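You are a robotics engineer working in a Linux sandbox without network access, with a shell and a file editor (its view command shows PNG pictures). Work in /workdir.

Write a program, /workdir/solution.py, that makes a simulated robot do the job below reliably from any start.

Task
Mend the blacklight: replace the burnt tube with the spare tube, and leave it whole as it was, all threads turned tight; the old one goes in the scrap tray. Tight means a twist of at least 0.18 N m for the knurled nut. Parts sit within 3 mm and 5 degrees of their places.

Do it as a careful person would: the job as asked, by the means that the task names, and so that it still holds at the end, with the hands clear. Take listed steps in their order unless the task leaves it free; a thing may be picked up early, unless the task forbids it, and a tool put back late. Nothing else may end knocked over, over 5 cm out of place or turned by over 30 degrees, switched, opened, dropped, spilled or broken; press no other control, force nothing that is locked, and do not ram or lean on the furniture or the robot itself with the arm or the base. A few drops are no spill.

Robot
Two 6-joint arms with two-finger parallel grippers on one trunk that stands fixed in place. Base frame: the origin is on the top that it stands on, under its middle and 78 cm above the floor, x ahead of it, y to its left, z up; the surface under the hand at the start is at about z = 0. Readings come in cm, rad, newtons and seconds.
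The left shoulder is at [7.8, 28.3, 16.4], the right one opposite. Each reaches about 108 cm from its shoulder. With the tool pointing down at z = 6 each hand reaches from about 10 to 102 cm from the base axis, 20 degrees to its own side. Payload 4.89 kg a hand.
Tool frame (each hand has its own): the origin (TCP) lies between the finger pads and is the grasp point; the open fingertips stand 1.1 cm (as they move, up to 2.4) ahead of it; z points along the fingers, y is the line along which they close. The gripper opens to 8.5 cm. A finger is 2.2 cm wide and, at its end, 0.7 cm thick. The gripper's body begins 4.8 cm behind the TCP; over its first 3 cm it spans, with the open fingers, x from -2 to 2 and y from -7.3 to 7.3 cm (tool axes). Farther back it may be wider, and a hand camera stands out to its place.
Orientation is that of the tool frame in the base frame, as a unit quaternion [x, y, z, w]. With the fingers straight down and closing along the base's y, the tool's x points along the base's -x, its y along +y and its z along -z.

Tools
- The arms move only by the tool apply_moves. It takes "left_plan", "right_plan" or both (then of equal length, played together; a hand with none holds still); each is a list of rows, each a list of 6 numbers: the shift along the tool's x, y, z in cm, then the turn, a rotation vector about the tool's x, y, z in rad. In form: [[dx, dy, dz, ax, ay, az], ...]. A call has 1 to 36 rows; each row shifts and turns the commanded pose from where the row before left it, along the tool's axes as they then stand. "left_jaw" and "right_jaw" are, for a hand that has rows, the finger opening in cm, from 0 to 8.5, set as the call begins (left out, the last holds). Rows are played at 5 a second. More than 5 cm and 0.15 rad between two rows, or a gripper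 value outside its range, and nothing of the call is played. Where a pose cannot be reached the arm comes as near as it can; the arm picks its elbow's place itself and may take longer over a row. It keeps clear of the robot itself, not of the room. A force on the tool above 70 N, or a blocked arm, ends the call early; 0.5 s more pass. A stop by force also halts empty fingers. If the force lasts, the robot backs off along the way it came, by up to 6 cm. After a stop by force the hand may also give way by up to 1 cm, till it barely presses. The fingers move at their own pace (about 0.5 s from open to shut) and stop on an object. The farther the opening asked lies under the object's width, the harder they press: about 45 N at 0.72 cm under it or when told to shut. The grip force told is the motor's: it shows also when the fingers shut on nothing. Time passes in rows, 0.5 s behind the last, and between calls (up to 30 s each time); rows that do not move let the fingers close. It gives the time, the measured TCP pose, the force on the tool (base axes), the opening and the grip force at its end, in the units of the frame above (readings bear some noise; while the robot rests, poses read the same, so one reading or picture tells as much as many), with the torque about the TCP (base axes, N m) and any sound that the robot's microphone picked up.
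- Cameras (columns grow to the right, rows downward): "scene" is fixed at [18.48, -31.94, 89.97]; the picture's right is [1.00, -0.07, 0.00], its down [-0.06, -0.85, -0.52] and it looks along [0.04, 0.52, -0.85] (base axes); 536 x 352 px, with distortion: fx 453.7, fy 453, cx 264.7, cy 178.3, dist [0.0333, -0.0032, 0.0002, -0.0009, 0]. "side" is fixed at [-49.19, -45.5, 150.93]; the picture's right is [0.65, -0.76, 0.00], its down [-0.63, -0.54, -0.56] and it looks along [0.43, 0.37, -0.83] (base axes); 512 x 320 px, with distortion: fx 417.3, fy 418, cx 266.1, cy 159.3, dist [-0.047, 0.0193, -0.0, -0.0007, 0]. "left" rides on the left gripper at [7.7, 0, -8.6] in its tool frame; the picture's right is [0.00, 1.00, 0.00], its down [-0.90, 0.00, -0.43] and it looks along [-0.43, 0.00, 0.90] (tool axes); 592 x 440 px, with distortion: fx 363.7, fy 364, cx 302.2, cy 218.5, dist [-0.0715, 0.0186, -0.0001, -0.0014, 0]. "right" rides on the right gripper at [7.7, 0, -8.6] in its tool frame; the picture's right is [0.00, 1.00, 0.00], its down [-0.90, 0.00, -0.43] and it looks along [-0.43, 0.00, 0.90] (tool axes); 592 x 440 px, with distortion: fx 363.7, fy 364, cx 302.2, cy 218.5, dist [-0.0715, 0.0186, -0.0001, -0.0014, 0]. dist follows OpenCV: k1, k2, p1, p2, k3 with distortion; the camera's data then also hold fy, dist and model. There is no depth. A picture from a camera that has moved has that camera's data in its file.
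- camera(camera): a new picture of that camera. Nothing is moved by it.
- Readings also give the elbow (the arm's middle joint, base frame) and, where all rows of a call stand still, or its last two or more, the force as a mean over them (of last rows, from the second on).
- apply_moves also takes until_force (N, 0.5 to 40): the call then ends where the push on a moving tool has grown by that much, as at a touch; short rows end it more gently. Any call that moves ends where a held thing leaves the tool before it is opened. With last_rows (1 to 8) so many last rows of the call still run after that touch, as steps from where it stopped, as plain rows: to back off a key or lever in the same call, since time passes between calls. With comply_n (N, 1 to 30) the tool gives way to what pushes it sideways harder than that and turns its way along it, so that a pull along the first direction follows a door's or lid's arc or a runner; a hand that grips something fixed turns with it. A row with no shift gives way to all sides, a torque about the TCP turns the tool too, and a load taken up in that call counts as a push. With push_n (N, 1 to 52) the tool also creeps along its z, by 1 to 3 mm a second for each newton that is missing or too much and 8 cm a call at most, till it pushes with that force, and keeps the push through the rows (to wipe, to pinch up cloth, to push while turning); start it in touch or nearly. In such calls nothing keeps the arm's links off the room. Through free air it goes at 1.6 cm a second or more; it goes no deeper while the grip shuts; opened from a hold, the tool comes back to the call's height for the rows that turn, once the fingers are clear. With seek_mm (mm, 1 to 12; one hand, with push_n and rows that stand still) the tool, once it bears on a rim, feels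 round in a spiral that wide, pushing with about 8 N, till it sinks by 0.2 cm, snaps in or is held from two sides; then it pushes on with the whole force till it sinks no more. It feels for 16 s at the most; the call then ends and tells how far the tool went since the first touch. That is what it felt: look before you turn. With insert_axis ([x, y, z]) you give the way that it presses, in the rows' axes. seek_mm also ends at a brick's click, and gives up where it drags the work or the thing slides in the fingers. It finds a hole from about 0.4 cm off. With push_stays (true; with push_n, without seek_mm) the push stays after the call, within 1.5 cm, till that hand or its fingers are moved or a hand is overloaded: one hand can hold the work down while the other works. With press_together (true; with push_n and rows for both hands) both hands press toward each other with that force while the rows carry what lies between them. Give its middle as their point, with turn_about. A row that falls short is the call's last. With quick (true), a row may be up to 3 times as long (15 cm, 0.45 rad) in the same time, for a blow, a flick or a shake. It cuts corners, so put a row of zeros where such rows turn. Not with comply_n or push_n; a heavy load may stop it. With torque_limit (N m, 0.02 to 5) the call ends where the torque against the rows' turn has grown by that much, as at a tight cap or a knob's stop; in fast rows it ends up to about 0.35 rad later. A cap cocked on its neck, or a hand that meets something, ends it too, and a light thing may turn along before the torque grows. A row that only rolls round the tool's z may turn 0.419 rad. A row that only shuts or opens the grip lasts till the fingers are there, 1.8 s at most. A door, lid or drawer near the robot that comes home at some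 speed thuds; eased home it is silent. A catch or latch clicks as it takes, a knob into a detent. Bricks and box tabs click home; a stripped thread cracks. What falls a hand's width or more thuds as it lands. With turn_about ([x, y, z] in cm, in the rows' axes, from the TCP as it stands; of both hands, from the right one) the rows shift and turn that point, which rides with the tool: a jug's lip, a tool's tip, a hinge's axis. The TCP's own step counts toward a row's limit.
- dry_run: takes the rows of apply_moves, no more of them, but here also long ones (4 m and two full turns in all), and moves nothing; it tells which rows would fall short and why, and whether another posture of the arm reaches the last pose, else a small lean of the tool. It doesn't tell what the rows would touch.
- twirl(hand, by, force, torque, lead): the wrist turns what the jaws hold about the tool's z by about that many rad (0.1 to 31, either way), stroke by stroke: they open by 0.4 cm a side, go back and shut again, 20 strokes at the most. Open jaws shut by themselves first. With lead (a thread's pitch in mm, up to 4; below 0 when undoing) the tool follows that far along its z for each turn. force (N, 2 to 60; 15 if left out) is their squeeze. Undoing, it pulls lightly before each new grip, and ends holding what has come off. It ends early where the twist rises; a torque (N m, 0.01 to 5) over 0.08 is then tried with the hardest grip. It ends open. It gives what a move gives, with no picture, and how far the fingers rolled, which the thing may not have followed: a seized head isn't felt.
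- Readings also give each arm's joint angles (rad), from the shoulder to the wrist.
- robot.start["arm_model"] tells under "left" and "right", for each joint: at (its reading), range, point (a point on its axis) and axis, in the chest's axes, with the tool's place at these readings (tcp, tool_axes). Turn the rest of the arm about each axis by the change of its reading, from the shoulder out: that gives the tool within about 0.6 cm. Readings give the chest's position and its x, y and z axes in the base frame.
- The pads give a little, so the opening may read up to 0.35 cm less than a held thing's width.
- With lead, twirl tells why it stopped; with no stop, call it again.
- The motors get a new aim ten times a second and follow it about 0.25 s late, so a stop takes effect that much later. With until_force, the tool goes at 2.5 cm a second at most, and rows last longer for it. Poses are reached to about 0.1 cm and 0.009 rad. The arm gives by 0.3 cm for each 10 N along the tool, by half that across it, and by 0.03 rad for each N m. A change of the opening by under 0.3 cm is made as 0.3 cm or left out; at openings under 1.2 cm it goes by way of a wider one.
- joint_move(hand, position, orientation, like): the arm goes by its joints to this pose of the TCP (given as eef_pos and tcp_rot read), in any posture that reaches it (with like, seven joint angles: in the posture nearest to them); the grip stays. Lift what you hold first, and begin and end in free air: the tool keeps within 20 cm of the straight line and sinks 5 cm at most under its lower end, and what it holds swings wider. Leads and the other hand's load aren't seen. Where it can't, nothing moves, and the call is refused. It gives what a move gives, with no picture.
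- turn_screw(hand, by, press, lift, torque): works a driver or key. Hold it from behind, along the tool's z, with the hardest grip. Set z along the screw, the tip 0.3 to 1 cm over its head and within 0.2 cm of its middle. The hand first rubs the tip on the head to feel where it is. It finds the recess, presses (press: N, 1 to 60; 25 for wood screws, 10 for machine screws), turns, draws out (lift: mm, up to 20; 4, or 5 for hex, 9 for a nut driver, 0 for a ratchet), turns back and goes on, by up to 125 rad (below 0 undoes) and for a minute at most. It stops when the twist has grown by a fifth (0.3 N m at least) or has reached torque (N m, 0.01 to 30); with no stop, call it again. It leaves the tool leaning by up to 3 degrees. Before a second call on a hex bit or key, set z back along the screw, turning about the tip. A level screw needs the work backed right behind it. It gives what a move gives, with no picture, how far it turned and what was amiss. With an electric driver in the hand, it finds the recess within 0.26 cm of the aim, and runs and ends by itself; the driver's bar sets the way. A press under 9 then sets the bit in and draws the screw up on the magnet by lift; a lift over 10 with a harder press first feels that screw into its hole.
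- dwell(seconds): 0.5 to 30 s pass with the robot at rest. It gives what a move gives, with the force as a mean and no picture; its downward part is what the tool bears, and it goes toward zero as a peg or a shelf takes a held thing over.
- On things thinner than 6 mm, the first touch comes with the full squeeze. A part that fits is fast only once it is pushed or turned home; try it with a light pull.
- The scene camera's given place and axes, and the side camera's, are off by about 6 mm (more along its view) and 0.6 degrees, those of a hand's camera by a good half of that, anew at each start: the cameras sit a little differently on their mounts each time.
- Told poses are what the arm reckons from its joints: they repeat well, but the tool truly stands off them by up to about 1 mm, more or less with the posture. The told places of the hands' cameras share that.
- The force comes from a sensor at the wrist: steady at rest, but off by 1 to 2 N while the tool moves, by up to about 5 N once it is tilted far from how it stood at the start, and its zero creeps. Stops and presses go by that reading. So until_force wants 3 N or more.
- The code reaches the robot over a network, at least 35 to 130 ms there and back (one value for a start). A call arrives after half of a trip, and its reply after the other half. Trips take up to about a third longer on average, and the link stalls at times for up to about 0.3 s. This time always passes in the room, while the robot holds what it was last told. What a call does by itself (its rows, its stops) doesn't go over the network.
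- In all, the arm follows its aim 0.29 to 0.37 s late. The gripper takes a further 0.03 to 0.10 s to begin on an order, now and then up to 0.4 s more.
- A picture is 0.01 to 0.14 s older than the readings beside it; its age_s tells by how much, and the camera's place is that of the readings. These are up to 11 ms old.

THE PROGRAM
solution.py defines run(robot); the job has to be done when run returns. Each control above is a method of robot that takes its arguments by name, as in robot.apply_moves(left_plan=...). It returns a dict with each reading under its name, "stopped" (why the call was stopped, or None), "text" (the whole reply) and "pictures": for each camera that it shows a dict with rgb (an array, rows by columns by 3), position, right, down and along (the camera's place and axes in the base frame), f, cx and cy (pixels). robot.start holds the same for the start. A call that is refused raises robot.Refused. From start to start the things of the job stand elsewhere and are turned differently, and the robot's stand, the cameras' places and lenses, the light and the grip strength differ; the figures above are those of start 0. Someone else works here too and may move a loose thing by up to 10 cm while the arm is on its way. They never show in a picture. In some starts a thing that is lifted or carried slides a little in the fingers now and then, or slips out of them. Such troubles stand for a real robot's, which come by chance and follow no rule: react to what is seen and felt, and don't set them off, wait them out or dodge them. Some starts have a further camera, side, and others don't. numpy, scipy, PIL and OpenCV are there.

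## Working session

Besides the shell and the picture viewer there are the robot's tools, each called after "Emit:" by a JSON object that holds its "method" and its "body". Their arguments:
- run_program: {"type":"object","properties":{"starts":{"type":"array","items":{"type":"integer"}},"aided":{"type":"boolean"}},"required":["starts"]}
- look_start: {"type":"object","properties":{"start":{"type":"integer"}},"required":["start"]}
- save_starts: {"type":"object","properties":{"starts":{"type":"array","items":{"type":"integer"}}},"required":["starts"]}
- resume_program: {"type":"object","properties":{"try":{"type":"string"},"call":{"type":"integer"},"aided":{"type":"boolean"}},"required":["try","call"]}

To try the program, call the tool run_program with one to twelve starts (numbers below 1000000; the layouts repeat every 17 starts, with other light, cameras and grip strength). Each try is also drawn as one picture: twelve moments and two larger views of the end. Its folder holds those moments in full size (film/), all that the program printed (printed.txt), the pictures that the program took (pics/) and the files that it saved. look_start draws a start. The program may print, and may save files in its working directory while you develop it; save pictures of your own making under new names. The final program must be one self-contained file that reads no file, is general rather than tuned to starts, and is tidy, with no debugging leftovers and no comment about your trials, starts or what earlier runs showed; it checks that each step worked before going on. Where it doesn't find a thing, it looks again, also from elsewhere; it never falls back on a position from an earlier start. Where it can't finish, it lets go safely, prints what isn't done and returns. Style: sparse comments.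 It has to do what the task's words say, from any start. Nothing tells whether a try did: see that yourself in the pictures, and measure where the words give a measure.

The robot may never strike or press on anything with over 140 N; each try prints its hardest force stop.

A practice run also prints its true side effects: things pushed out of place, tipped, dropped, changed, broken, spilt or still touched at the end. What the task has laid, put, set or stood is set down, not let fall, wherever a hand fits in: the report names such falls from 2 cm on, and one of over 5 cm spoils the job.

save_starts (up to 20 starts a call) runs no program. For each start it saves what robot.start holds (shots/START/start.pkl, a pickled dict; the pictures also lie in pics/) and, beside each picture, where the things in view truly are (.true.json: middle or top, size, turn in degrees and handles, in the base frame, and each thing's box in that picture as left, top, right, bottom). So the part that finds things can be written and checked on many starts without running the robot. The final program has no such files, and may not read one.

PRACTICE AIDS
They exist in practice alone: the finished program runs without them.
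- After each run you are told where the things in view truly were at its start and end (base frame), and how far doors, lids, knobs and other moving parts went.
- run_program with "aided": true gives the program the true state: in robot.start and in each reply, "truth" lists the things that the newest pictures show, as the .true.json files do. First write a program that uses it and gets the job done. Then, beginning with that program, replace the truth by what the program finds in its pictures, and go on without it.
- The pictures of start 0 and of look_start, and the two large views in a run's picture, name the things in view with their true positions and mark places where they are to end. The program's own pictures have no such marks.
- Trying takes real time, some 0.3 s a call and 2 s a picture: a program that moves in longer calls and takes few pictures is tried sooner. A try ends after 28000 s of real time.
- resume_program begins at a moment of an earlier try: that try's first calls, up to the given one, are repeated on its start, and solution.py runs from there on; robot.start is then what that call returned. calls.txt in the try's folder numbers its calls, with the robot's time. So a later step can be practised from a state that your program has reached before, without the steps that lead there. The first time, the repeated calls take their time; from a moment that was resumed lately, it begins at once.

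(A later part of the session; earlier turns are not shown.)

```bash
cd /workdir && cat src/e_bench.py
```

```text
# ---------------------------------------------------------------- what stands on the table

class Part:
    """A thing and where it was last seen; lost if it is known not to be there any more."""

    def __init__(self, shape, pose=None):
        self.shape, self.name, self.pose = shape, shape.name, pose
        self.lost = pose is None
        self.mistaken = []


def filled(solid, spacing):
    ticks = map(np.linspace, *solid, np.ceil((solid[1] - solid[0]) / spacing).astype(int) + 1)
    return np.stack(np.meshgrid(*ticks), -1).reshape(-1, 3)


def tool_points(opening):
    """Points of the fingers, the gripper's body, its camera and the wrist, in the tool frame."""
    tip, gap = fingertip(opening), opening / 2
    points = [filled(box(2.0, 6.5 + 0.17 * gap, (-8.5, -6.2)), 1.5), filled(box((5, 10), 2.5, (-10, -7)), 1.5),
              filled(box(4.0, 4.0, (-20, -8.5)), 4.0)]
    for side in (-1, 1):
        points.append(filled(box(1.1, sorted([side * gap, side * (gap + 0.7)]), (tip - 3.9, tip)), [1.1, 0.35, 1]))
        points.append(filled(box(0.9, sorted([side * gap, side * (gap + 1.4)]), (tip - 4.5, tip - 0.6)), [2, 0.35, 1]))
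        points.append(filled(box(1.7, sorted([side * gap, side * (gap + 3.1)]), (-4.8, tip - 4.3)), 1.2))
        points.append(filled(box(1.7, [side * (4.8 + 0.6 * gap)] * 2, (-5.5, -4.5)), 1.2))
    return np.vstack(points)


def tilt_of(pose):
    return float(np.arccos(np.clip(pose[2, 2], -1, 1)))


def apart(a, b):
    return norm(a[:3, 3] - b[:3, 3])


def angle_between(a, b):
    return norm(rotvec(a[:3, :3].T @ b[:3, :3]))


def covered(points, parts, margin):
    return np.any([np.all(abs(carry(inverse(part.pose), points)[..., :2]) < part.shape.size[:2] / 2 + margin, -1)
                   for part in parts], 0)


def guises(shape, pose):
    """The ways in which a thing that is about here may lie; a nut may also rest on its collar and its rim."""
    if shape not in NUTS:
        return [(shape, pose)]
    bottom = flat(*pose[:2, 3], pose[2, 3] - shape.height / 2, yaw_of(pose))
    ways = [(guise, bottom @ flat(0, 0, guise.height / 2, yaw)) for guise in NUTS for yaw in guise.yaws]
    return ways + [(guise, way @ frame(axes=turn([0, -0.75, 0]))) for guise, way in ways if guise is TIPPED_NUT]


def best_of(matches, share=0.73):
    """The best match. An upturned nut has all the edges of an upright one, and its collar's rim shows only in part."""
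    best = max(matches, key=lambda match: match.score)
    upturned = [match for match in matches if best.shape is NUT and match.shape is UPTURNED_NUT
                and apart(match.pose, best.pose) < 1 and match.edges > share * best.edges]
    return max(upturned, key=lambda match: match.edges, default=best)


def likely(match):
    """Where a thing is expected, clear edges make up for glare on its colours."""
    return match.good or match.edges > 0.7 and match.colour > 0.4 and match.shown > 0.12


def looks_right(view, match):
    """The burnt tube is blackened near its ends, and the spare is not."""
    if match.shape not in (*TUBES, DISTANT_SPARE):
        return True
    shades = []
    for xs in (np.linspace(4.3, 5.1, 5), np.linspace(1, 3, 5)):
        pixels = draw(view, match.pose, np.outer([*xs, *-xs], ray(0)))
        shades.append(view.pick(view.rgb.mean(2), pixels)[view.pick(view.clear, pixels) > 0])
    return all(map(len, shades)) and (np.median(shades[0]) < 0.7 * np.median(shades[1])) == (match.shape is BURNT)


class Bench:
    """What is known of the things on the table. seats are their places in the lamp's frame."""

    def __init__(self, arm_bases):
        self.lamp, self.tray, self.leaflet = Part(lamp_shape()), Part(TRAY), Part(LEAFLET)
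        self.burnt, self.spare = Part(BURNT), Part(SPARE)
        self.plates, self.nuts = [Part(shape) for shape in PLATES], [Part(NUT), Part(NUT)]
        self.parts = [self.lamp, self.tray, self.leaflet, self.burnt, self.spare, *self.plates, *self.nuts]
        self.seats = {self.burnt: frame(UP * TUBE_Z), self.spare: frame(UP * TUBE_Z)}
        z = HOUSING_TOP
        for plate in self.plates:
            self.seats[plate] = frame(UP * (z + plate.shape.top))
            z += plate.shape.height
        for nut, end in zip(self.nuts, (1, -1)):
            self.seats[nut] = frame([end * STUD_X, 0, z + NUT.top])
        self.mounted = {self.burnt, *self.plates, *self.nuts}
        self.pillars = [(base[:2], 11.5) for base in arm_bases] + [(np.zeros(2), 5.5)]
        self.overviews, self.vacated = [], []

    def seat(self, part):
        return self.lamp.pose @ self.seats[part]

    def others(self, part):
        return [other for other in self.parts if other is not part and not other.lost]

    def lamp_as_built(self, loose_edges=False):
        plates = [plate.shape for plate in self.plates if plate in self.mounted]
        ends = [np.sign(self.seats[nut][0, 3]) for nut in self.nuts if nut in self.mounted]
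        return lamp_shape(plates, ends, loose_edges)

    def place_lamp(self, pose):
        self.lamp.pose, self.lamp.lost = pose, False
        for part in self.mounted:
            part.pose, part.lost = self.seat(part), False

    def clearance(self, points, part=None):
        """The least distance of these points from the table and from all known things but this part."""
        least = points[:, 2].min()
        for other in self.others(part):
            local = carry(inverse(other.pose), points[points[:, 2] < other.pose[2, 3] + other.shape.height + 4])
            for low, high in other.shape.bulk if len(local) else ():
                least = min(least, np.linalg.norm(np.maximum(np.maximum(low - local, local - high), 0), axis=1).min())
        return least

    def clear_of_robot(self, points):
        """The robot's bases widen above the table, and the arm does not mind what it holds."""
        points = points[points[:, 2] > 2.5]
        return all(np.all(np.linalg.norm(points[:, :2] - axis, axis=1) > radius) for axis, radius in self.pillars)

    def sunk(self, part, pose):
        """How deep the part would stick in what is under it; below 0 if it would float."""
        points = carry(pose, filled(box(*(part.shape.size[:2] / 2 - 0.35), [-part.shape.height / 2] * 2), 0.35))
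        ground = np.zeros(len(points))
        for other in self.others(part):
            local = carry(inverse(other.pose), points)[:, :2]
            for low, high in other.shape.bulk:
                if norm((high - low)[:2]) > 1:
                    over = np.all((local > low[:2]) & (local < high[:2]), axis=1)
                    ground[over] = np.maximum(ground[over], other.pose[2, 3] + high[2])
        return (ground - points[:, 2]).max()

    def survey(self, view):
        """Takes in a picture of the table from high up."""
        self.overviews, self.vacated = self.overviews + [view], []
        leaflet, match = self.leaflet, None
        if not leaflet.lost:
            match = locate(view, LEAFLET, leaflet.pose, [0.4, 0.4, 0, 0, 0, 0.015])
        if not (match and match.good):
            match = max((locate(view, LEAFLET, self.lamp.pose @ frame([x, 25.5, 0]), [2.5, 1.6, 0, 0, 0, 0.08], 3000)
                         for x in range(-12, 13, 4)), key=lambda fit: fit.score)
        log("leaflet", match, leaflet)  # DEV
        if match.good and match.score > 0.29:
            leaflet.pose, leaflet.lost = match.pose, False

    def bare(self, points):
        """Where nothing unknown stands: the table shows bare there, or did before a known thing covered it."""
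        shown = [view.pick((view.colours["bare"] > 0.5) & (view.clear > 0), view.project(points * [1, 1, 0]))
                 for view in self.overviews]
        return shown[-1] | np.any(shown, 0) & covered(points, self.others(None) + self.vacated, 2.0)

    def free_spots(self, part, near, yaws, spacing, cell=0.4):
        """Level poses on bare table with room for the fingers, the nearest first."""
        xs, ys = np.arange(1, 45, cell), np.arange(-60, 60, cell)
        grid = np.stack(np.meshgrid(xs, ys, [0], indexing="ij"), -1)[:, :, 0]
        shape, spots = part.shape, []
        free = self.bare(grid) & ~covered(grid, self.others(part), 0.3)
        for axis, radius in self.pillars:
            free &= np.linalg.norm(grid[..., :2] - axis, axis=2) > radius + 0.5
        ticks = np.arange(-32, 33) * cell
        for yaw in yaws:
            along, across, _ = abs(np.stack(np.meshgrid(ticks, ticks, [0], indexing="ij"), -1)[:, :, 0]
                                   @ turn(UP * yaw)).transpose(2, 0, 1)
            footprint = (along < shape.size[0] / 2 + 0.6) & (across < shape.width / 2 + 0.6)
            footprint |= (along < min(4.5, shape.size[0] / 2 + 1.8)) & (across < shape.width / 2 + 1.6)
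            room = cv2.erode(np.uint8(free), np.uint8(footprint), borderValue=0)
            spots += [(norm(spot[:2] - near[:2]), *spot[:2], yaw) for spot in grid[room > 0]]
        chosen = []
        for _, x, y, yaw in sorted(spots):
            pose = flat(x, y, shape.height / 2, yaw)
            if all(apart(pose, other) > spacing for other in chosen):
                chosen.append(pose)
                yield pose

    def levels(self, part, spot):
        """The heights of what the part may lie on at this spot."""
        tops = {0.0}
        for other in self.others(part):
            local = carry(inverse(other.pose), spot)
            if np.all(abs(local[:2]) < other.shape.size[:2] / 2) and tilt_of(other.pose) < 0.02:
                if other is self.lamp:
                    tops |= {BASE_TOP, HOUSING_TOP}
                elif other is self.tray:
                    tops.add(TRAY_FLOOR)
                elif other in self.plates:
                    tops.add(round(other.pose[2, 3] + other.shape.top, 2))
        return sorted(tops)

    def fit(self, view, part, shape, pose):
        """The part's pose near this one: lying flat on something if that explains the picture."""
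        if shape is TRAY:
            return locate(view, shape, pose, [0.6, 0.6, 0, 0, 0, 0.07])
        turns = [0.05 * (shape in PLATES), 0.04, 0.07] if shape not in NUTS else [0, 0, 0.3 * (shape is TIPPED_NUT)]
        free = locate(view, shape, pose, [0.6, 0.6, 0.4, *turns])
        fits = [free]
        for z in np.add(self.levels(part, free.pose[:3, 3]), shape.height / 2):
            if abs(z - free.pose[2, 3]) < 0.8 and tilt_of(free.pose) < 0.15:
                level = flat(*free.pose[:2, 3], z, yaw_of(free.pose))
                match = locate(view, shape, level, [0.3, 0.3, 0, 0, 0, 0.2 * turns[2]], 600)
                fits.append(match._replace(score=match.score + 0.06))
        return max(fits, key=lambda match: match.score)

    def track(self, view, part, anyhow=False):
        """Follows a thing that should be where it was, or lie anyhow there; False if it is not."""
        if part is self.lamp or part in self.mounted:
            spread = [0.25, 0.25, 0, 0, 0, 0.01]
            match = locate(view, self.lamp_as_built(), self.lamp.pose, spread, 600)
            match = match if match.good else locate(view, FOOT, self.lamp.pose, spread, 600)
            log("lamp", match, self.lamp)  # DEV
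            if match.good:
                self.place_lamp(match.pose)
            self.lamp.lost = not match.good
            return match.good
        ways = guises(part.shape, part.pose) if anyhow or part.shape is NUT else [(part.shape, part.pose)]
        match = best_of([self.fit(view, part, *way) for way in ways])
        log("track", match, part)  # DEV
        part.lost = not (likely(match) and looks_right(view, match))
        if not part.lost:
            part.shape, part.pose = match.shape, match.pose
        return not part.lost

    def refresh(self, view, mover):
        """Follows the loose things that a fallen or dragged part may have pushed; a pile moves as one."""
        view.hide(mover.pose, mover.shape.bulk)
        near = [part for part in self.others(mover) if part not in self.mounted and apart(part.pose, mover.pose) < 22]
        for part in (self.tray, self.burnt, self.spare):
            if part in near and apart(part.pose, mover.pose) < 14 and not self.track(view, part):
                self.search(view, part)
                part.lost = False
        loose = [part for part in (*self.plates, *self.nuts) if part in near]
        while loose:
            top = max(loose, key=lambda part: part.pose[2, 3])
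            pile = [part for part in loose if norm(part.pose[:2, 3] - top.pose[:2, 3]) < 1]
            match = locate(view, top.shape, top.pose, [1.2, 1.2, 0, 0, 0, 0.1 * (top in self.plates)], 2500)
            log("refresh", match, top)  # DEV
            change = match.pose @ inverse(top.pose) if match.good and match.shown > 0.3 else np.eye(4)
            for part in pile:
                part.pose = change @ part.pose
                loose.remove(part)

    def credit(self, view, part, match):
        """How far a match found by searching is to be believed; not at all below 0.3."""
        pose, eye = match.pose, view.camera[:3, 3]
        sight = np.array([eye, 2 * pose[:3, 3] - eye])
        for other in self.others(part):
            if other is self.leaflet or other.name == part.name:
                start, end = carry(inverse(other.pose), sight)
                if not in_sight(other.shape.bulk, end[None], start)[0]:
                    return 0.0
        if not (match.good and match.shown > 0.7 and pose[0, 3] > -3 and looks_right(view, match)):
            return 0.0
        score = match.score - 0.1 * sum(apart(pose, other) < 1.5 for other in part.mistaken)
        if match.shape not in PLATES:
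            return score
        eye = eye_in(view, pose)
        return (score - 0.15 * min(abs(self.sunk(part, pose)), 1.5)) * (eye[2] > 0.4 * norm(eye))

    def candidates(self, view, part):
        """Fits of the part wherever the picture suggests it."""
        eye = view.camera[:3, 3]
        centre, reach = (eye + 0.7 * eye[2] * view.camera[:3, 2]) * [1, 1, 0], min(0.85 * eye[2], 40)
        if part is self.lamp:
            return [locate(view, shape, pose, [0.6, 0.6, 0, 0, 0, 0.04]) for shape in (self.lamp_as_built(True), FOOT)
                    for pose in scan(view, shape, 0, centre, reach, 3)]
        fits, fallen = [], part.pose is not None and part is not self.tray
        for top in self.levels(part, part.pose[:3, 3]) if fallen else [0.0]:
            if part is self.spare:
                fits += [locate(view, DISTANT_SPARE, pose, [0.5, 0.5, 0.1, 0, 0.03, 0.05], 500)
                         for pose in scan(view, DISTANT_SPARE, top + SPARE.height / 2, centre, reach, 8)]
            shape = NUT if part in self.nuts else part.shape
            if fallen or part is not self.spare:
                fits += [self.fit(view, part, *guise) for pose in scan(view, shape, top + shape.height / 2, centre, reach)
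                         for guise in guises(shape, pose)]
        if fallen and part not in self.nuts:
            fits += [self.fit(view, part, part.shape, pose) for pose in self.landings(view, part)]
        return fits

    def search(self, view, part):
        """Looks for the part in the whole picture."""
        fits = [fit._replace(score=self.credit(view, part, fit)) for fit in self.candidates(view, part)]
        fits = [fit for fit in fits if fit.score > 0.3]
        if not fits:
            log("search failed", None, part)  # DEV
            return False
        best = best_of(fits)
        log("search", best, part)  # DEV
        if part is self.lamp:
            wanted = -PI / 2 if part.pose is None else yaw_of(part.pose)
            self.place_lamp(best.pose @ flat(0, 0, 0, PI * (abs(wrap(yaw_of(best.pose) - wanted)) > PI / 2)))
        else:
            part.shape, part.pose, part.lost = best.shape if part in self.nuts else part.shape, best.pose, False
        return True

    def landings(self, view, part):
        """Poses in which a plate or a tube that fell may lean on something."""
        if part in self.plates:
            leans = [(z, [roll, 0, 0]) for z, roll in product((1.5, 3.0, 5.5, 7.5), (-0.7, -0.25, 0.25, 0.7))]
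        else:
            leans = [(z, [0, pitch, 0]) for z, pitch in product((1.5, 3.0, 4.5), (-0.18, -0.06, 0.06, 0.18))]
        spread = [1.5, 1.8, 1.0, 0.2 * (part in self.plates), 0.12, 0.1]
        fits = [locate(view, part.shape, flat(*part.pose[:2, 3], z, yaw_of(part.pose)) @ frame(axes=turn(lean)),
                       spread, 2500) for z, lean in leans if z < part.pose[2, 3] + 1]
        return [fit.pose for fit in sorted(fits, key=lambda fit: -fit.score)[:3]]
```

```bash
cd /workdir && cat src/b_view.py src/d_match.py
```

```text
# ---------------------------------------------------------------- pictures

def box(x, y, z):
    """A box as its low and high corner; each side is a half width or a range."""
    return np.array([side if np.ndim(side) else (-side, side) for side in (x, y, z)], float).T


def corners(solid):
    return np.array([[solid[i, 0], solid[j, 1], solid[k, 2]] for i in (0, 1) for j in (0, 1) for k in (0, 1)])


def fingers(opening):
    """Boxes round the fingers, their links and the gripper's body, in the tool frame."""
    tip, gap = fingertip(opening), opening / 2
    solids = [box(2.2, 6.0, (-6.0, -4.8))]
    for side in (-1, 1):
        solids.append(box(1.15, sorted([side * gap, side * (gap + 0.8)]), (tip - 3.9, tip)))
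        solids.append(box(1.0, sorted([side * gap, side * (gap + 1.5)]), (tip - 4.5, tip - 0.8)))
        solids.append(box(1.7, sorted([side * (gap - 0.3), side * (gap + 3.4)]), (-5.5, tip - 3.9)))
    return solids


class View:
    """One picture with its camera, its edges and its colours."""

    def __init__(self, picture, mount):
        axes = Rotation.from_matrix(np.column_stack([picture[k] for k in ("right", "down", "along")]))
        self.told = frame(picture["position"], axes.as_matrix())
        self.camera = self.told @ mount
        self.focal = np.array([picture["f"], picture.get("fy", picture["f"])])
        self.centre = np.array([picture["cx"], picture["cy"]])
        self.lens = picture.get("dist", np.zeros(5))
        self.rgb = cv2.GaussianBlur(np.asarray(picture["rgb"], np.float32), (0, 0), 0.9)
        self.clear = np.zeros(self.rgb.shape[:2], np.uint8)
        self.clear[3:-3, 3:-3] = 1
        self.fields = {}
        self.find_edges()
        self.find_colours()

    def find_edges(self):
        level = np.log(self.rgb + 14)
        gx, gy = (cv2.Sobel(level, cv2.CV_32F, *order, scale=0.125) for order in ((1, 0), (0, 1)))
        slope = np.sqrt((gx * gx + gy * gy).mean(2))
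        angle = 0.5 * np.arctan2(2 * (gx * gy).sum(2), (gx * gx - gy * gy).sum(2))
        noise = float(np.median(slope))
        floor = 0.006 + 1.5 * noise * np.sqrt(140 / (self.rgb.mean(2) + 14))
        rows, columns = np.nonzero((slope > floor) & (self.clear > 0))
        spot, angle, peak = np.column_stack([columns, rows]), angle[rows, columns], slope[rows, columns]
        normal = np.column_stack([np.cos(angle), np.sin(angle)])
        before, after = (self.sample(slope, spot + side * normal) for side in (-1, 1))
        ridge = (peak > before) & (peak >= after)
        offset = 0.5 * (before - after)[ridge] / (before - 2 * peak + after)[ridge]
        self.edges = spot[ridge] + offset[:, None] * normal[ridge]
        self.slants = np.exp(2j * angle[ridge])
        self.strengths = np.clip(peak / floor[rows, columns] - 0.8, 0, 1)[ridge]
        self.tree = cKDTree(self.key(self.edges, self.slants))
        self.smooth = slope < floor + 0.025

    def find_colours(self):
        grey = np.median(self.rgb[:260][self.rgb[:260].mean(2) > np.percentile(self.rgb[:260].mean(2), 55)], 0)
        r, g, b = np.moveaxis(np.log((self.rgb + 8) / (grey + 8)), 2, 0)
        light = (r + g + b) / 3
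        stripes = cv2.morphologyEx(light, cv2.MORPH_TOPHAT, cv2.getStructuringElement(cv2.MORPH_ELLIPSE, (23, 23)))

        def over(value, level, width):
            return np.clip((value - level) / width + 0.5, 0, 1)

        plain = 1 - over(np.maximum(abs(r - g), abs(b - g)), 0.22, 0.15)
        self.colours = {
            "yellow": over(g - b + 0.2 * over(self.rgb[..., 0], 240, 20), 0.38, 0.2) * (1 - over(r - g, 0.68, 0.2)),
            "red": over(r - g, 0.65, 0.25) * (1 - over(g - b, 0.4, 0.25)) * over(r - b, 0.4, 0.2),
            "purple": over(b - g, 0.3, 0.2) * over(b - r, 0.05, 0.1),
            "dark": plain * (1 - over(light, -0.6, 0.3)),
            "pale": plain * over(light, -0.75, 0.3),
            "bare": plain * self.smooth,
            "white": plain * over(light, -0.2, 0.2),
            "stripe": plain * over(light, -0.3, 0.2) * over(stripes, 0.14, 0.16),
        }
        self.colours["glass"] = np.maximum(self.colours["purple"], over(light, 0.2, 0.2))  # or its glare

    @staticmethod
    def key(pixels, slants):
        return np.column_stack([pixels, 3.5 * slants.real, 3.5 * slants.imag])

    @staticmethod
    def sample(image, pixels):
        return map_coordinates(image, [pixels[..., 1], pixels[..., 0]], order=1)

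    def pick(self, image, pixels):
        """The nearest pixels' values; the rim of every such image is empty."""
        height, width = image.shape
        return image[np.clip(pixels[..., 1] + 0.5, 0, height - 1).astype(int),
                     np.clip(pixels[..., 0] + 0.5, 0, width - 1).astype(int)]

    def project(self, points):
        local = (points - self.camera[:3, 3]) @ self.camera[:3, :3]
        depth = np.maximum(local[..., 2], 0.5)
        x, y = np.clip(local[..., 0] / depth, -1.5, 1.5), np.clip(local[..., 1] / depth, -1.5, 1.5)
        k1, k2, p1, p2, _ = self.lens
        r2 = x * x + y * y
        gain = 1 + r2 * (k1 + k2 * r2)
        u = x * gain + 2 * p1 * x * y + p2 * (r2 + 2 * x * x)
        v = y * gain + 2 * p2 * x * y + p1 * (r2 + 2 * y * y)
        return np.stack([u, v], -1) * self.focal + self.centre

    def hide(self, pose, solids):
        """Leaves out what these boxes cover."""
        for solid in solids:
            hull = cv2.convexHull(self.project(carry(pose, corners(solid))).round().astype(np.int32))
            cv2.fillConvexPoly(self.clear, hull, 0)
            cv2.polylines(self.clear, [hull], True, 0, 5)
        self.fields = {}

    def field(self, blur):
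        """For each pixel, the slant of the edges near it, as a complex number no larger than 1."""
        if blur not in self.fields:
            image = np.zeros((*self.clear.shape, 2), np.float32)
            column, row = self.edges.round().astype(int).T
            spacing = np.sqrt(2 / (1 + abs(self.slants.real)))
            value = self.slants * self.strengths / np.sqrt(spacing) * self.clear[row, column]
            image[row, column] = np.column_stack([value.real, value.imag])
            image = cv2.GaussianBlur(image, (0, 0), blur) * (2.5 * blur)
            slants = image[..., 0] + 1j * image[..., 1]
            self.fields[blur] = (slants / np.maximum(abs(slants), 1) * self.clear).astype(np.complex64)
        return self.fields[blur]


# ---------------------------------------------------------------- matching shapes to pictures

Match = namedtuple("Match", "shape pose edges colour shown score good")
RANDOM = np.random.default_rng(0)


def moved(pose, steps):
    """The pose after steps of six numbers (shift, turn) in its own axes."""
    steps = np.asarray(steps, float)
    change = np.tile(np.eye(4), (*steps.shape[:-1], 1, 1))
    change[..., :3, :3], change[..., :3, 3] = turn(steps[..., 3:]), steps[..., :3]
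    return pose @ change


def draw(view, poses, points, tangents=None):
    """Pixels of a thing's points at these poses, and the edges' normals there as complex numbers."""
    axes = np.swapaxes(poses[..., :3, :3], -1, -2)
    placed = points @ axes + poses[..., None, :3, 3]
    pixels = view.project(placed)
    if tangents is None:
        return pixels
    along = view.project(placed + 0.05 * tangents @ axes) - pixels
    normals = along[..., 1] - 1j * along[..., 0]
    return pixels, normals / (abs(normals) + 1e-9)


def eye_in(view, pose):
    return carry(inverse(pose), view.camera[:3, 3])


def colour_fit(view, shape, poses, eye):
    shares = []
    for colour, spots in shape.spots.items():
        pixels = draw(view, poses, spots[in_sight(shape.solids, spots, eye)])
        clear = view.pick(view.clear, pixels)
        shares.append(((view.pick(view.colours[colour], pixels) * clear).sum(-1) + 0.25) / (clear.sum(-1) + 0.5))
    return np.mean(shares, 0)


def rate(view, shape, poses, blur):
    """How well each of many nearby poses suits the picture."""
    eye = eye_in(view, poses[0])
    points, tangents = shape.outline(eye)
    thin = 1 + int(len(points) * blur / 400)
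    pixels, normals = draw(view, poses, points[::thin], tangents[::thin])
    agree = (view.pick(view.field(blur), pixels) * np.conj(normals * normals)).real
    shown = view.pick(view.clear, pixels).mean(-1)
    merit = agree.mean(-1) + shown * (0.5 * colour_fit(view, shape, poses, eye) - 0.45)
    return merit / max(shown.max(), 0.2)


def pair_edges(view, shape, pose, reach):
    """The shape's points that have an edge of like slant within reach, with that edge."""
    points, tangents = shape.outline(eye_in(view, pose))
    pixels, normals = draw(view, pose, points, tangents)
    clear = view.pick(view.clear, pixels) > 0
    gap, index = view.tree.query(view.key(pixels, normals * normals), distance_upper_bound=reach + 1.2)
    found = clear & np.isfinite(gap)
    return points[found], view.edges[index[found]], normals[found], clear


def misses(view, pose, points, edges, normals):
    offsets = draw(view, pose, points) - edges
    return offsets[:, 0] * normals.real + offsets[:, 1] * normals.imag


def solve(residuals, steps, spread):
    """Robust least squares for steps that are expected within spread; a spread of 0 holds one."""
    free = np.flatnonzero(spread)
    for _ in range(3):
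        now = residuals(steps)
        slopes = np.column_stack([(residuals(steps + 1e-4 * np.eye(len(steps))[i]) - now) / 1e-4 for i in free])
        weighted = slopes.T * 0.3 / (1 + (now / 0.8) ** 2)
        pull = 1 / np.square(spread)[free]
        steps = steps.copy()
        steps[free] -= np.linalg.solve(weighted @ slopes + np.diag(pull), weighted @ now + pull * steps[free])
    return steps


def judge(view, shape, pose):
    *pairs, clear = pair_edges(view, shape, pose, 1.0)
    edges = np.exp(-0.5 * (misses(view, pose, *pairs) / 1.1) ** 2).sum() / max(clear.sum(), 15)
    colour = float(colour_fit(view, shape, pose, eye_in(view, pose)))
    shown = float(clear.mean()) if len(clear) else 0.0
    good = edges > shape.least[0] and colour > shape.least[1] and shown > 0.12
    return Match(shape, pose, edges, colour, shown, shown * (edges + 0.5 * colour - 0.5), good)


def settle(view, shape, pose, spread, steps=np.zeros(6)):
    """Draws the shape onto the nearest edges."""
    for reach in (2.0, 1.3, 1.0):
        pairs = pair_edges(view, shape, moved(pose, steps), reach)[:3]
        steps = solve(lambda trial: misses(view, moved(pose, trial), *pairs), steps, spread)
    return judge(view, shape, moved(pose, steps))


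def locate(view, shape, pose, spread, tries=1200):
    """The best fit of the shape near a pose; spread is the doubt along and about its own axes."""
    spread = np.asarray(spread, float)
    best, scatter = np.zeros((1, 6)), spread
    for blur, keep in ((4.0, 30), (2.5, 16), (1.5, 8), (1.0, 8)):
        steps = np.vstack([best, best[RANDOM.integers(len(best), size=tries)]])
        steps[len(best):] += RANDOM.normal(size=(tries, 6)) * scatter * RANDOM.uniform(0.2, 1.2, (tries, 1))
        rating = rate(view, shape, moved(pose, steps), blur) - 0.004 * ((steps / (spread + 1e-9)) ** 2).sum(1)
        best, scatter, tries = steps[np.argsort(-rating)[:keep]], 0.4 * scatter, max(500, tries // 2)
    fits = [settle(view, shape, pose, spread, steps) for steps in (np.zeros(6), *best[::3])]
    return max(fits, key=lambda fit: fit.score)


def scan(view, shape, z, centre, reach, count=4, cell=0.3):
    """Likely level poses of the shape with its origin at height z, from a top view of the picture."""
    half = int((reach + shape.size[0] / 2) / cell)
    ticks = np.arange(-half, half + 1) * cell
    grid = np.stack(np.meshgrid(centre[0] + ticks, centre[1] + ticks, [z + shape.top], indexing="ij"), -1)[:, :, 0]
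    pixels = view.project(grid)
    slants, clear = view.pick(view.field(2.0), pixels), view.pick(view.clear, pixels)
    normals = np.sqrt(slants)
    dx, dy = (normals.real * step[..., 0] + normals.imag * step[..., 1] for step in np.gradient(pixels, axis=(0, 1)))
    slants = abs(slants) * np.exp(2j * np.arctan2(dy, dx))
    points, tangents = shape.outline(UP * 1e3)
    level = (abs(points[:, 2] - shape.top) < 0.85) & (abs(tangents[:, 2]) < 0.6)
    points, headings = points[level], np.arctan2(tangents[level, 1], tangents[level, 0])
    layers = [slants.real, slants.imag] + [view.pick(view.colours[c], pixels) * clear for c in shape.spots]
    span = int(norm(shape.size[:2]) / 2 / cell) + 2

    def response(layer, spots, weights, yaw):
        kernel = np.zeros((2 * span + 1,) * 2, np.float32)
        np.add.at(kernel, tuple((spots @ turn(UP * yaw).T / cell + span).round().astype(int).T[:2]), weights)
        return cv2.filter2D(np.float32(layer), -1, kernel / len(spots), borderType=cv2.BORDER_CONSTANT)

    scores = []
    for yaw in shape.yaws:
        wanted = -np.exp(2j * (headings + yaw))
        scores.append(response(layers[0], points, wanted.real, yaw) + response(layers[1], points, wanted.imag, yaw))
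        for layer, spots in zip(layers[2:], shape.spots.values()):
            scores[-1] += response(layer, spots, 0.5 / len(shape.spots), yaw)
    best, which = np.max(scores, 0), np.argmax(scores, 0)
    best[np.linalg.norm(grid[..., :2] - centre[:2], axis=2) > reach] = 0
    peaks = np.argwhere((best == maximum_filter(best, 7)) & (best > 0.25))
    peaks = sorted(map(tuple, peaks), key=lambda peak: -best[peak])[:count]
    return [flat(*grid[peak][:2], z, shape.yaws[which[peak]]) for peak in peaks]


def calibrate(views, shape, pose, mount):
    """The camera's true seat on the hand and the shape's true pose, from views from several sides."""
    def seen_at(view, steps):
        return view.camera @ inverse(moved(view.told @ mount, steps[:6])) @ moved(pose, steps[6:])

    spread = np.array([0.45, 0.45, 0.6, 0.007, 0.007, 0.007, 1, 1, 0, 0, 0, 0.05])
    starts = [locate(view, shape, pose, [0.5, 0.5, 0.3, 0.004, 0.004, 0.015]).pose for view in views]
    steps = np.zeros(12)
    for reach in (1.0, 2.0, 1.3, 1.0):
        pairs = [pair_edges(view, shape, start, reach)[:3] for view, start in zip(views, starts)]
        for _ in range(2):
            steps = solve(lambda trial: np.concatenate(
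                [misses(view, seen_at(view, trial), *pair) for view, pair in zip(views, pairs)]), steps, spread)
        starts = [seen_at(view, steps) for view in views]
    worst = min(judge(view, shape, start).edges for view, start in zip(views, starts))
    return moved(mount, steps[:6]), moved(pose, steps[6:]), worst
```

```bash
cd /workdir && cat src/c_shapes.py
```

```text
# ---------------------------------------------------------------- the things of the job

def in_sight(solids, points, eye):
    """Which of these points none of the boxes hides from the eye."""
    shown = np.ones(len(points), bool)
    for low, high in solids:
        with np.errstate(divide="ignore", invalid="ignore"):
            a, b = (low + 0.04 - points) / (eye - points), (high - 0.04 - points) / (eye - points)
        shown &= np.maximum(np.minimum(a, b).max(1), 0) >= np.maximum(a, b).min(1)
    return shown


class Shape:
    """A thing's edges as points, its colours as spots, and the boxes that hide them. x is its length.

    bulk is what the fingers keep clear of; least is the share of edges and colour that a true fit has.
    """

    def __init__(self, name, length, width, height, least=(0.52, 0.75)):
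        self.name, self.size, self.least = name, np.array([length, width, height]), least
        self.width, self.height, self.top = width, height, height / 2
        self.edges, self.solids, self.spots = np.zeros((0, 10)), [], {}
        self.bulk, self.yaws = self.solids, np.arange(0, PI, PI / 60)

    def add(self, points, tangents, facing=0.0, radius=0.0):
        """An edge with a radius is a cylinder's outline; one with a facing shows from that side only."""
        rows = np.zeros((len(points), 10))
        rows[:, :3], rows[:, 3:6], rows[:, 6:9], rows[:, 9] = points, tangents, facing, radius
        self.edges = np.vstack([self.edges, rows])

    def line(self, a, b, radius=0.0):
        step = np.subtract(b, a)
        count = int(2 + 4 * np.sqrt(norm(step)))
        self.add(a + np.outer((np.arange(count) + 0.5) / count, step), step / norm(step), radius=radius)

    def rod(self, a, b, radius):
        self.line(a, b, radius)
        self.line(a, b, -radius)

    def ring(self, centre, radius, axis=UP, outer=False):
        first = np.roll(axis, 1)
        angles = np.linspace(0, 2 * PI, int(10 + 14 * radius), endpoint=False)[:, None]
        out = np.cos(angles) * first + np.sin(angles) * np.cross(axis, first)
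        self.add(centre + radius * out, np.cross(axis, out), out if outer else 0.0)

    def rectangle(self, x, y, z):
        for side in (-1, 1):
            self.line((-x, side * y, z), (x, side * y, z))
            self.line((side * x, -y, z), (side * x, y, z))

    def paint(self, colour, xs, ys, z):
        spots = [(x, y, z) for x in {*xs, *np.negative(xs)} for y in {*ys, *np.negative(ys)}]
        self.spots[colour] = np.array([*self.spots.get(colour, []), *spots], float)

    def include(self, part, centre, with_edges):
        if with_edges:
            self.edges = np.vstack([self.edges, part.edges + [*centre, *[0] * 7]])
        self.solids += [solid + centre for solid in part.solids]
        for colour, spots in part.spots.items():
            self.spots[colour] = np.array([*self.spots.get(colour, []), *(spots + centre)])

    def outline(self, eye):
        """Points and tangents of the edges that show from the eye, given in the thing's frame."""
        points, tangents, facing, radius = np.split(self.edges, [3, 6, 9], axis=1)
        aside = np.cross(tangents, eye - points)
        points = points + radius * aside / (np.linalg.norm(aside, axis=1, keepdims=True) + 1e-9)
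        shown = ((facing * (eye - points)).sum(1) >= 0) & in_sight(self.solids, points, eye)
        return points[shown], tangents[shown]


def frame_shape(name, length, width, height, window, rail, colour):
    shape = Shape(name, length, width, height)
    end, half, top = shape.size / 2
    for z in (top, -top):
        shape.rectangle(end, half, z)
    for side in (-1, 1):
        shape.line((side * window, -half, top), (side * window, half, top))
        shape.line((-window, side * (half - rail), top), (window, side * (half - rail), top))
        shape.solids.append(box(sorted([side * window, side * end]), half, top))
        shape.solids.append(box(end, sorted([side * half, side * (half - rail)]), top))
    shape.paint(colour, (8.1, 9.6), (half - 1.2, half - 0.5), top)
    shape.paint(colour, (1.5, 4.5), (half - rail / 2,), top)
    return shape


def plate_shape(name, *figures):
    shape = frame_shape(name, 2 * PLATE_END, *figures)
    for side in (-1, 1):
        shape.ring((side * STUD_X, 0, shape.top), 0.41)
    return shape


def tube_shape(name, colour, ends):
    shape = Shape(name, 14.6, 1.6, 1.6, least=(0.45, 0.52))
    shape.top, shape.bulk = 0.0, [box(7.3, 0.8, 0.8)]
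    shape.rod((-6.8, 0, 0), (0, 0, 0), 0.8)
    shape.rod((0, 0, 0), (6.8, 0, 0), 0.8)
    for side in (-1, 1):
        shape.rod((side * 6.85, 0, 0), (side * 7.3, 0, 0), 0.23)
        shape.line((side * 7.3, -0.15, 0.15), (side * 7.3, 0.15, 0.15))
        for x in (5.6, 6.8):
            shape.ring((side * x, 0, 0), 0.8, ray(0), outer=True)
    shape.solids.append(box(6.8, 0.55, 0.55))
    shape.paint("yellow", (7.0, 7.15), (0,), 0.1)
    shape.paint(colour, (0.7, 2.1, 3.5), (0,), 0.55)
    shape.paint(ends, (4.5, 5.0), (0,), 0.55)
    return shape


def distant_tube_shape():
    shape = Shape("spare tube", 14.6, 1.6, 1.6, least=(0.45, 0.87))
    shape.top = 0.0
    shape.rod((-5.6, 0, 0), (0, 0, 0), 0.78)
    shape.rod((0, 0, 0), (5.6, 0, 0), 0.78)
    shape.paint("stripe", (0.5, 1.5, 2.5, 3.5, 4.5, 5.3), (0, 0.3), 0.4)
    return shape


def nut_shape(quarters):
    """The nut, tipped by quarter turns: one lays it on its rim with its head towards x, two bring its collar up."""
    axes = turn([0, quarters * PI / 2, 0]).round()
    shape = Shape("knurled nut", *abs(axes) @ [2.6, 2.6, 1.6], least=(0.48, 0.7))
    for z, radius in ((0.79, 1.23), (-0.52, 1.23), (-0.79, 0.91), (0.8, 0.3), (-0.8, 0.41)):
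        shape.ring((0, 0, z), radius)
    shape.rod((0, 0, -0.45), (0, 0, 0.7), 1.27)
    for angle in (-0.45, -0.15, 0.15, 0.45) if quarters == 1 else ():
        shape.line(UP * 0.6 - 1.3 * ray(angle), UP * -0.3 - 1.3 * ray(angle))
    shape.edges[:, :9] = (shape.edges[:, :9].reshape(-1, 3) @ axes.T).reshape(-1, 9)
    for angle, (radius, z) in product((0.3, PI / 4, 1.27), ((1.27, (-0.5, 0.78)), (0.91, (-0.78, 0)))):
        shape.solids.append(np.sort(box(*radius * ray(angle)[:2], z) @ axes.T, 0))
    shape.bulk, shape.yaws = [box(*np.minimum(shape.size / 2, 1.2))], [0.0]
    if quarters == 1:
        shape.paint("yellow", (0.3,), (0.15, 0.35), 1.25)
        shape.paint("yellow", (0.8,), (0.4, 0.6), 0.4)
        shape.top, shape.yaws = 0.0, np.arange(8) * PI / 4
    else:
        shape.paint("yellow", (0.3, 0.7), (0.7,), 0.8)
    return shape


def leaflet_shape():
    """The leaflet that leans back behind the work; its lower row of pictures is what shows."""
    shape = Shape("leaflet", 42.0, 19.3, 26.5, least=(0.52, 0.35))
    slope = np.radians(62)

    def on_sheet(x, up):
        return np.array([x, up * np.cos(slope) - shape.width / 2, up * np.sin(slope)])

    for left, right, up in ((-21, 21, 0.1), (-20.2, 20.2, 0.85), (10.6, 19.7, 4.9), (10.6, 19.7, 8.9)):
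        shape.line(on_sheet(left, up), on_sheet(right, up))
    for x, low, high in (*((10.1 * k, 0.85, 12) for k in range(-2, 3)), (10.6, 4.9, 8.9), (19.7, 4.9, 8.9)):
        shape.line(on_sheet(x, low), on_sheet(x, high))
    shape.spots["purple"] = np.array([on_sheet(*spot) for spot in ((3.5, 7.2), (7.6, 6.0), (14, 6.8), (16, 6.8))])
    shape.spots["dark"] = np.array([on_sheet(x, up) for x in (12, 15, 18) for up in (5.2, 8.6)])
    levels = (0, 1, 2, 3, 4.5, 6, 8, 10, 13, 16, 20, 26.5)
    shape.bulk = [box(21, (low / np.tan(slope) - shape.width / 2, shape.width / 2), (0, high))
                  for low, high in zip(levels, levels[1:])]
    return shape


def tray_shape():
    shape = Shape("scrap tray", 21.0, 10.0, 2.6, least=(0.35, 0.7))
    shape.rectangle(10.5, 5.0, 1.3)
    shape.rectangle(10.1, 4.6, 1.3)
    for side in (-1, 1):
        shape.solids.append(box(sorted([side * 10.1, side * 10.5]), 5.0, 1.3))
        shape.solids.append(box(10.5, sorted([side * 4.6, side * 5.0]), 1.3))
    shape.solids.append(box(10.5, 5.0, (-1.3, TRAY_FLOOR - 1.3)))
    shape.paint("red", (1, 3, 5, 7, 9.3), (1.8, 3.8), 1.3)
    return shape


def foot_shape():
    """The lamp's foot plate alone, whatever lies on the lamp. Its origin is on the table."""
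    shape = Shape("blacklight", 23.6, 9.6, 7.7, least=(0.5, 0.4))
    for z in (0.1, BASE_TOP):
        shape.rectangle(11.78, 4.78, z)
    shape.solids.append(box(11.8, 4.8, (0, BASE_TOP)))
    shape.solids += [box(end * STUD_X + np.array([-0.3, 0.3]), 0.3, (0, STUD_TOP)) for end in (-1, 1)]
    shape.paint("dark", (2, 6, 11), (4.0,), BASE_TOP)
    shape.top = BASE_TOP
    return shape


def lamp_shape(plates=(), nuts=(), loose_edges=False):
    """The lamp with these plates on it and nuts at these ends."""
    shape = foot_shape()
    for part in (HOUSING, *plates):
        shape.include(part, UP * (shape.top + part.top), loose_edges or not plates)
        shape.top += part.height
    for end in nuts:
        shape.include(NUT, np.array([end * STUD_X, 0, shape.top + NUT.top]), loose_edges)
    return shape


PLATE_END, STUD_X, STUD_TOP, BASE_TOP, HOUSING_TOP, TUBE_Z, TRAY_FLOOR = 10.2, 9.0, 7.7, 0.8, 4.6, 3.2, 0.4
HOUSING = frame_shape("housing", 20.72, 5.78, HOUSING_TOP - BASE_TOP, 7.78, 0.38, "purple")
GUARD = plate_shape("tube guard", 5.6, 0.8, 7.6, 0.6, "yellow")
GUARD.solids += [box((x - 0.15, x + 0.15), 2.2, 0.15) for x in range(-6, 7, 2)]
PANE = plate_shape("filter pane", 5.0, 0.9, 7.2, 0.6, "dark")
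PANE.paint("glass", (1, 3.5, 6), (0.9,), 0.2)
PANE.solids.append(box(7.2, 2.0, 0.15))
BEZEL = plate_shape("lamp bezel", 4.4, 0.8, 6.8, 0.7, "pale")
PLATES = (GUARD, PANE, BEZEL)
BURNT, SPARE = TUBES = tube_shape("burnt tube", "pale", "dark"), tube_shape("spare tube", "white", "white")
NUT, TIPPED_NUT, UPTURNED_NUT = NUTS = tuple(map(nut_shape, range(3)))
DISTANT_SPARE, TRAY, LEAFLET, FOOT = distant_tube_shape(), tray_shape(), leaflet_shape(), foot_shape()
FOOT.solids.append(box(10.4, 2.9, (BASE_TOP, 7.1)))
```

```bash
cd /workdir && grep -c CAUGHT runs/019_start*/log.txt; for s in 0 1 2 3 4 5 6 7 8 9 10 11; do grep -B3 CAUGHT runs/019_start$s/log.txt | grep -v "^--" | grep -E "hold|CAUGHT" | cut -c1-170 | sed "s/^/$s /"; done
```

```text
runs/019_start0/log.txt:0
runs/019_start1/log.txt:0
runs/019_start10/log.txt:0
runs/019_start11/log.txt:3
runs/019_start2/log.txt:3
runs/019_start3/log.txt:0
runs/019_start4/log.txt:3
runs/019_start5/log.txt:0
runs/019_start6/log.txt:0
runs/019_start7/log.txt:0
runs/019_start8/log.txt:0
runs/019_start9/log.txt:0
2  359.1 hold tube guard #50 ok e0.71 c0.98 s0.60 at [17.87  5.02  7.5 ] y-89.9 t0.2 ERR [-0.13  0.02 -0.1 ] 0.1 tt1 rel [-2.33  0.1   1.97]
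2  360.8 hold tube guard #51 ok e0.82 c0.98 s0.60 at [17.85  5.    6.97] y-89.9 t0.3 ERR [-0.05 -0.   -0.03] 0.1 tt0 rel [-2.32  0.12  1.87]
2  360.8 CAUGHT tube guard
2  392.2 hold filter pane #63 ok e0.81 c0.98 s0.60 at [17.84  5.1   7.98] y-90.3 t0.1 ERR [-0.06 -0.   -0.12] -0.3 tt0 rel [-2.42  0.07  2.06]
2  392.2 CAUGHT filter pane
2  398.7 hold filter pane #66 ok e0.84 c0.98 s0.60 at [17.85  5.13  7.96] y-90.2 t0.2 ERR [-0.05  0.03 -0.14] -0.2 tt0 rel [-2.43  0.07  2.06]
2  398.7 CAUGHT filter pane
4  353.7 hold tube guard #52 ok e0.74 c0.98 s0.57 at [17.95 -0.14  7.94] y-90.1 t0.2 ERR [-0.05 -0.14 -0.06] -0.1 tt1 rel [-2.44  0.02  1.9 ]
4  353.7 CAUGHT tube guard
4  461.4 hold filter pane #71 ok e0.81 c0.98 s0.58 at [17.91 -0.1   7.9 ] y-90.1 t0.3 ERR [-0.09 -0.1  -0.1 ] -0.1 tt0 rel [-2.44  0.04  2.03]
4  461.4 CAUGHT filter pane
4  471.3 hold filter pane #76 ok e0.80 c0.98 s0.58 at [17.86 -0.09  7.94] y-90.0 t0.5 ERR [-0.04 -0.09 -0.06] 0.0 tt0 rel [-2.43  0.    1.96]
4  471.3 CAUGHT filter pane
11  396.3 hold filter pane #61 ok e0.82 c0.98 s0.58 at [18.08  0.12  7.93] y-90.3 t0.3 ERR [ 0.08  0.02 -0.17] -0.3 tt0 rel [-2.34 -0.07  2.04]
11  396.3 CAUGHT filter pane
11  404.6 hold filter pane #65 ok e0.83 c0.98 s0.58 at [18.    0.14  7.99] y-90.0 t0.3 ERR [ 0.   -0.06 -0.11] 0.0 tt0 rel [-2.32 -0.05  2.06]
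11  404.6 CAUGHT filter pane
11  413.0 hold filter pane #69 ok e0.85 c0.98 s0.55 at [18.05  0.2   8.02] y-90.5 t0.3 ERR [ 0.05  0.   -0.08] -0.5 tt0 rel [-2.39 -0.1   1.95]
11  413.0 CAUGHT filter pane
```

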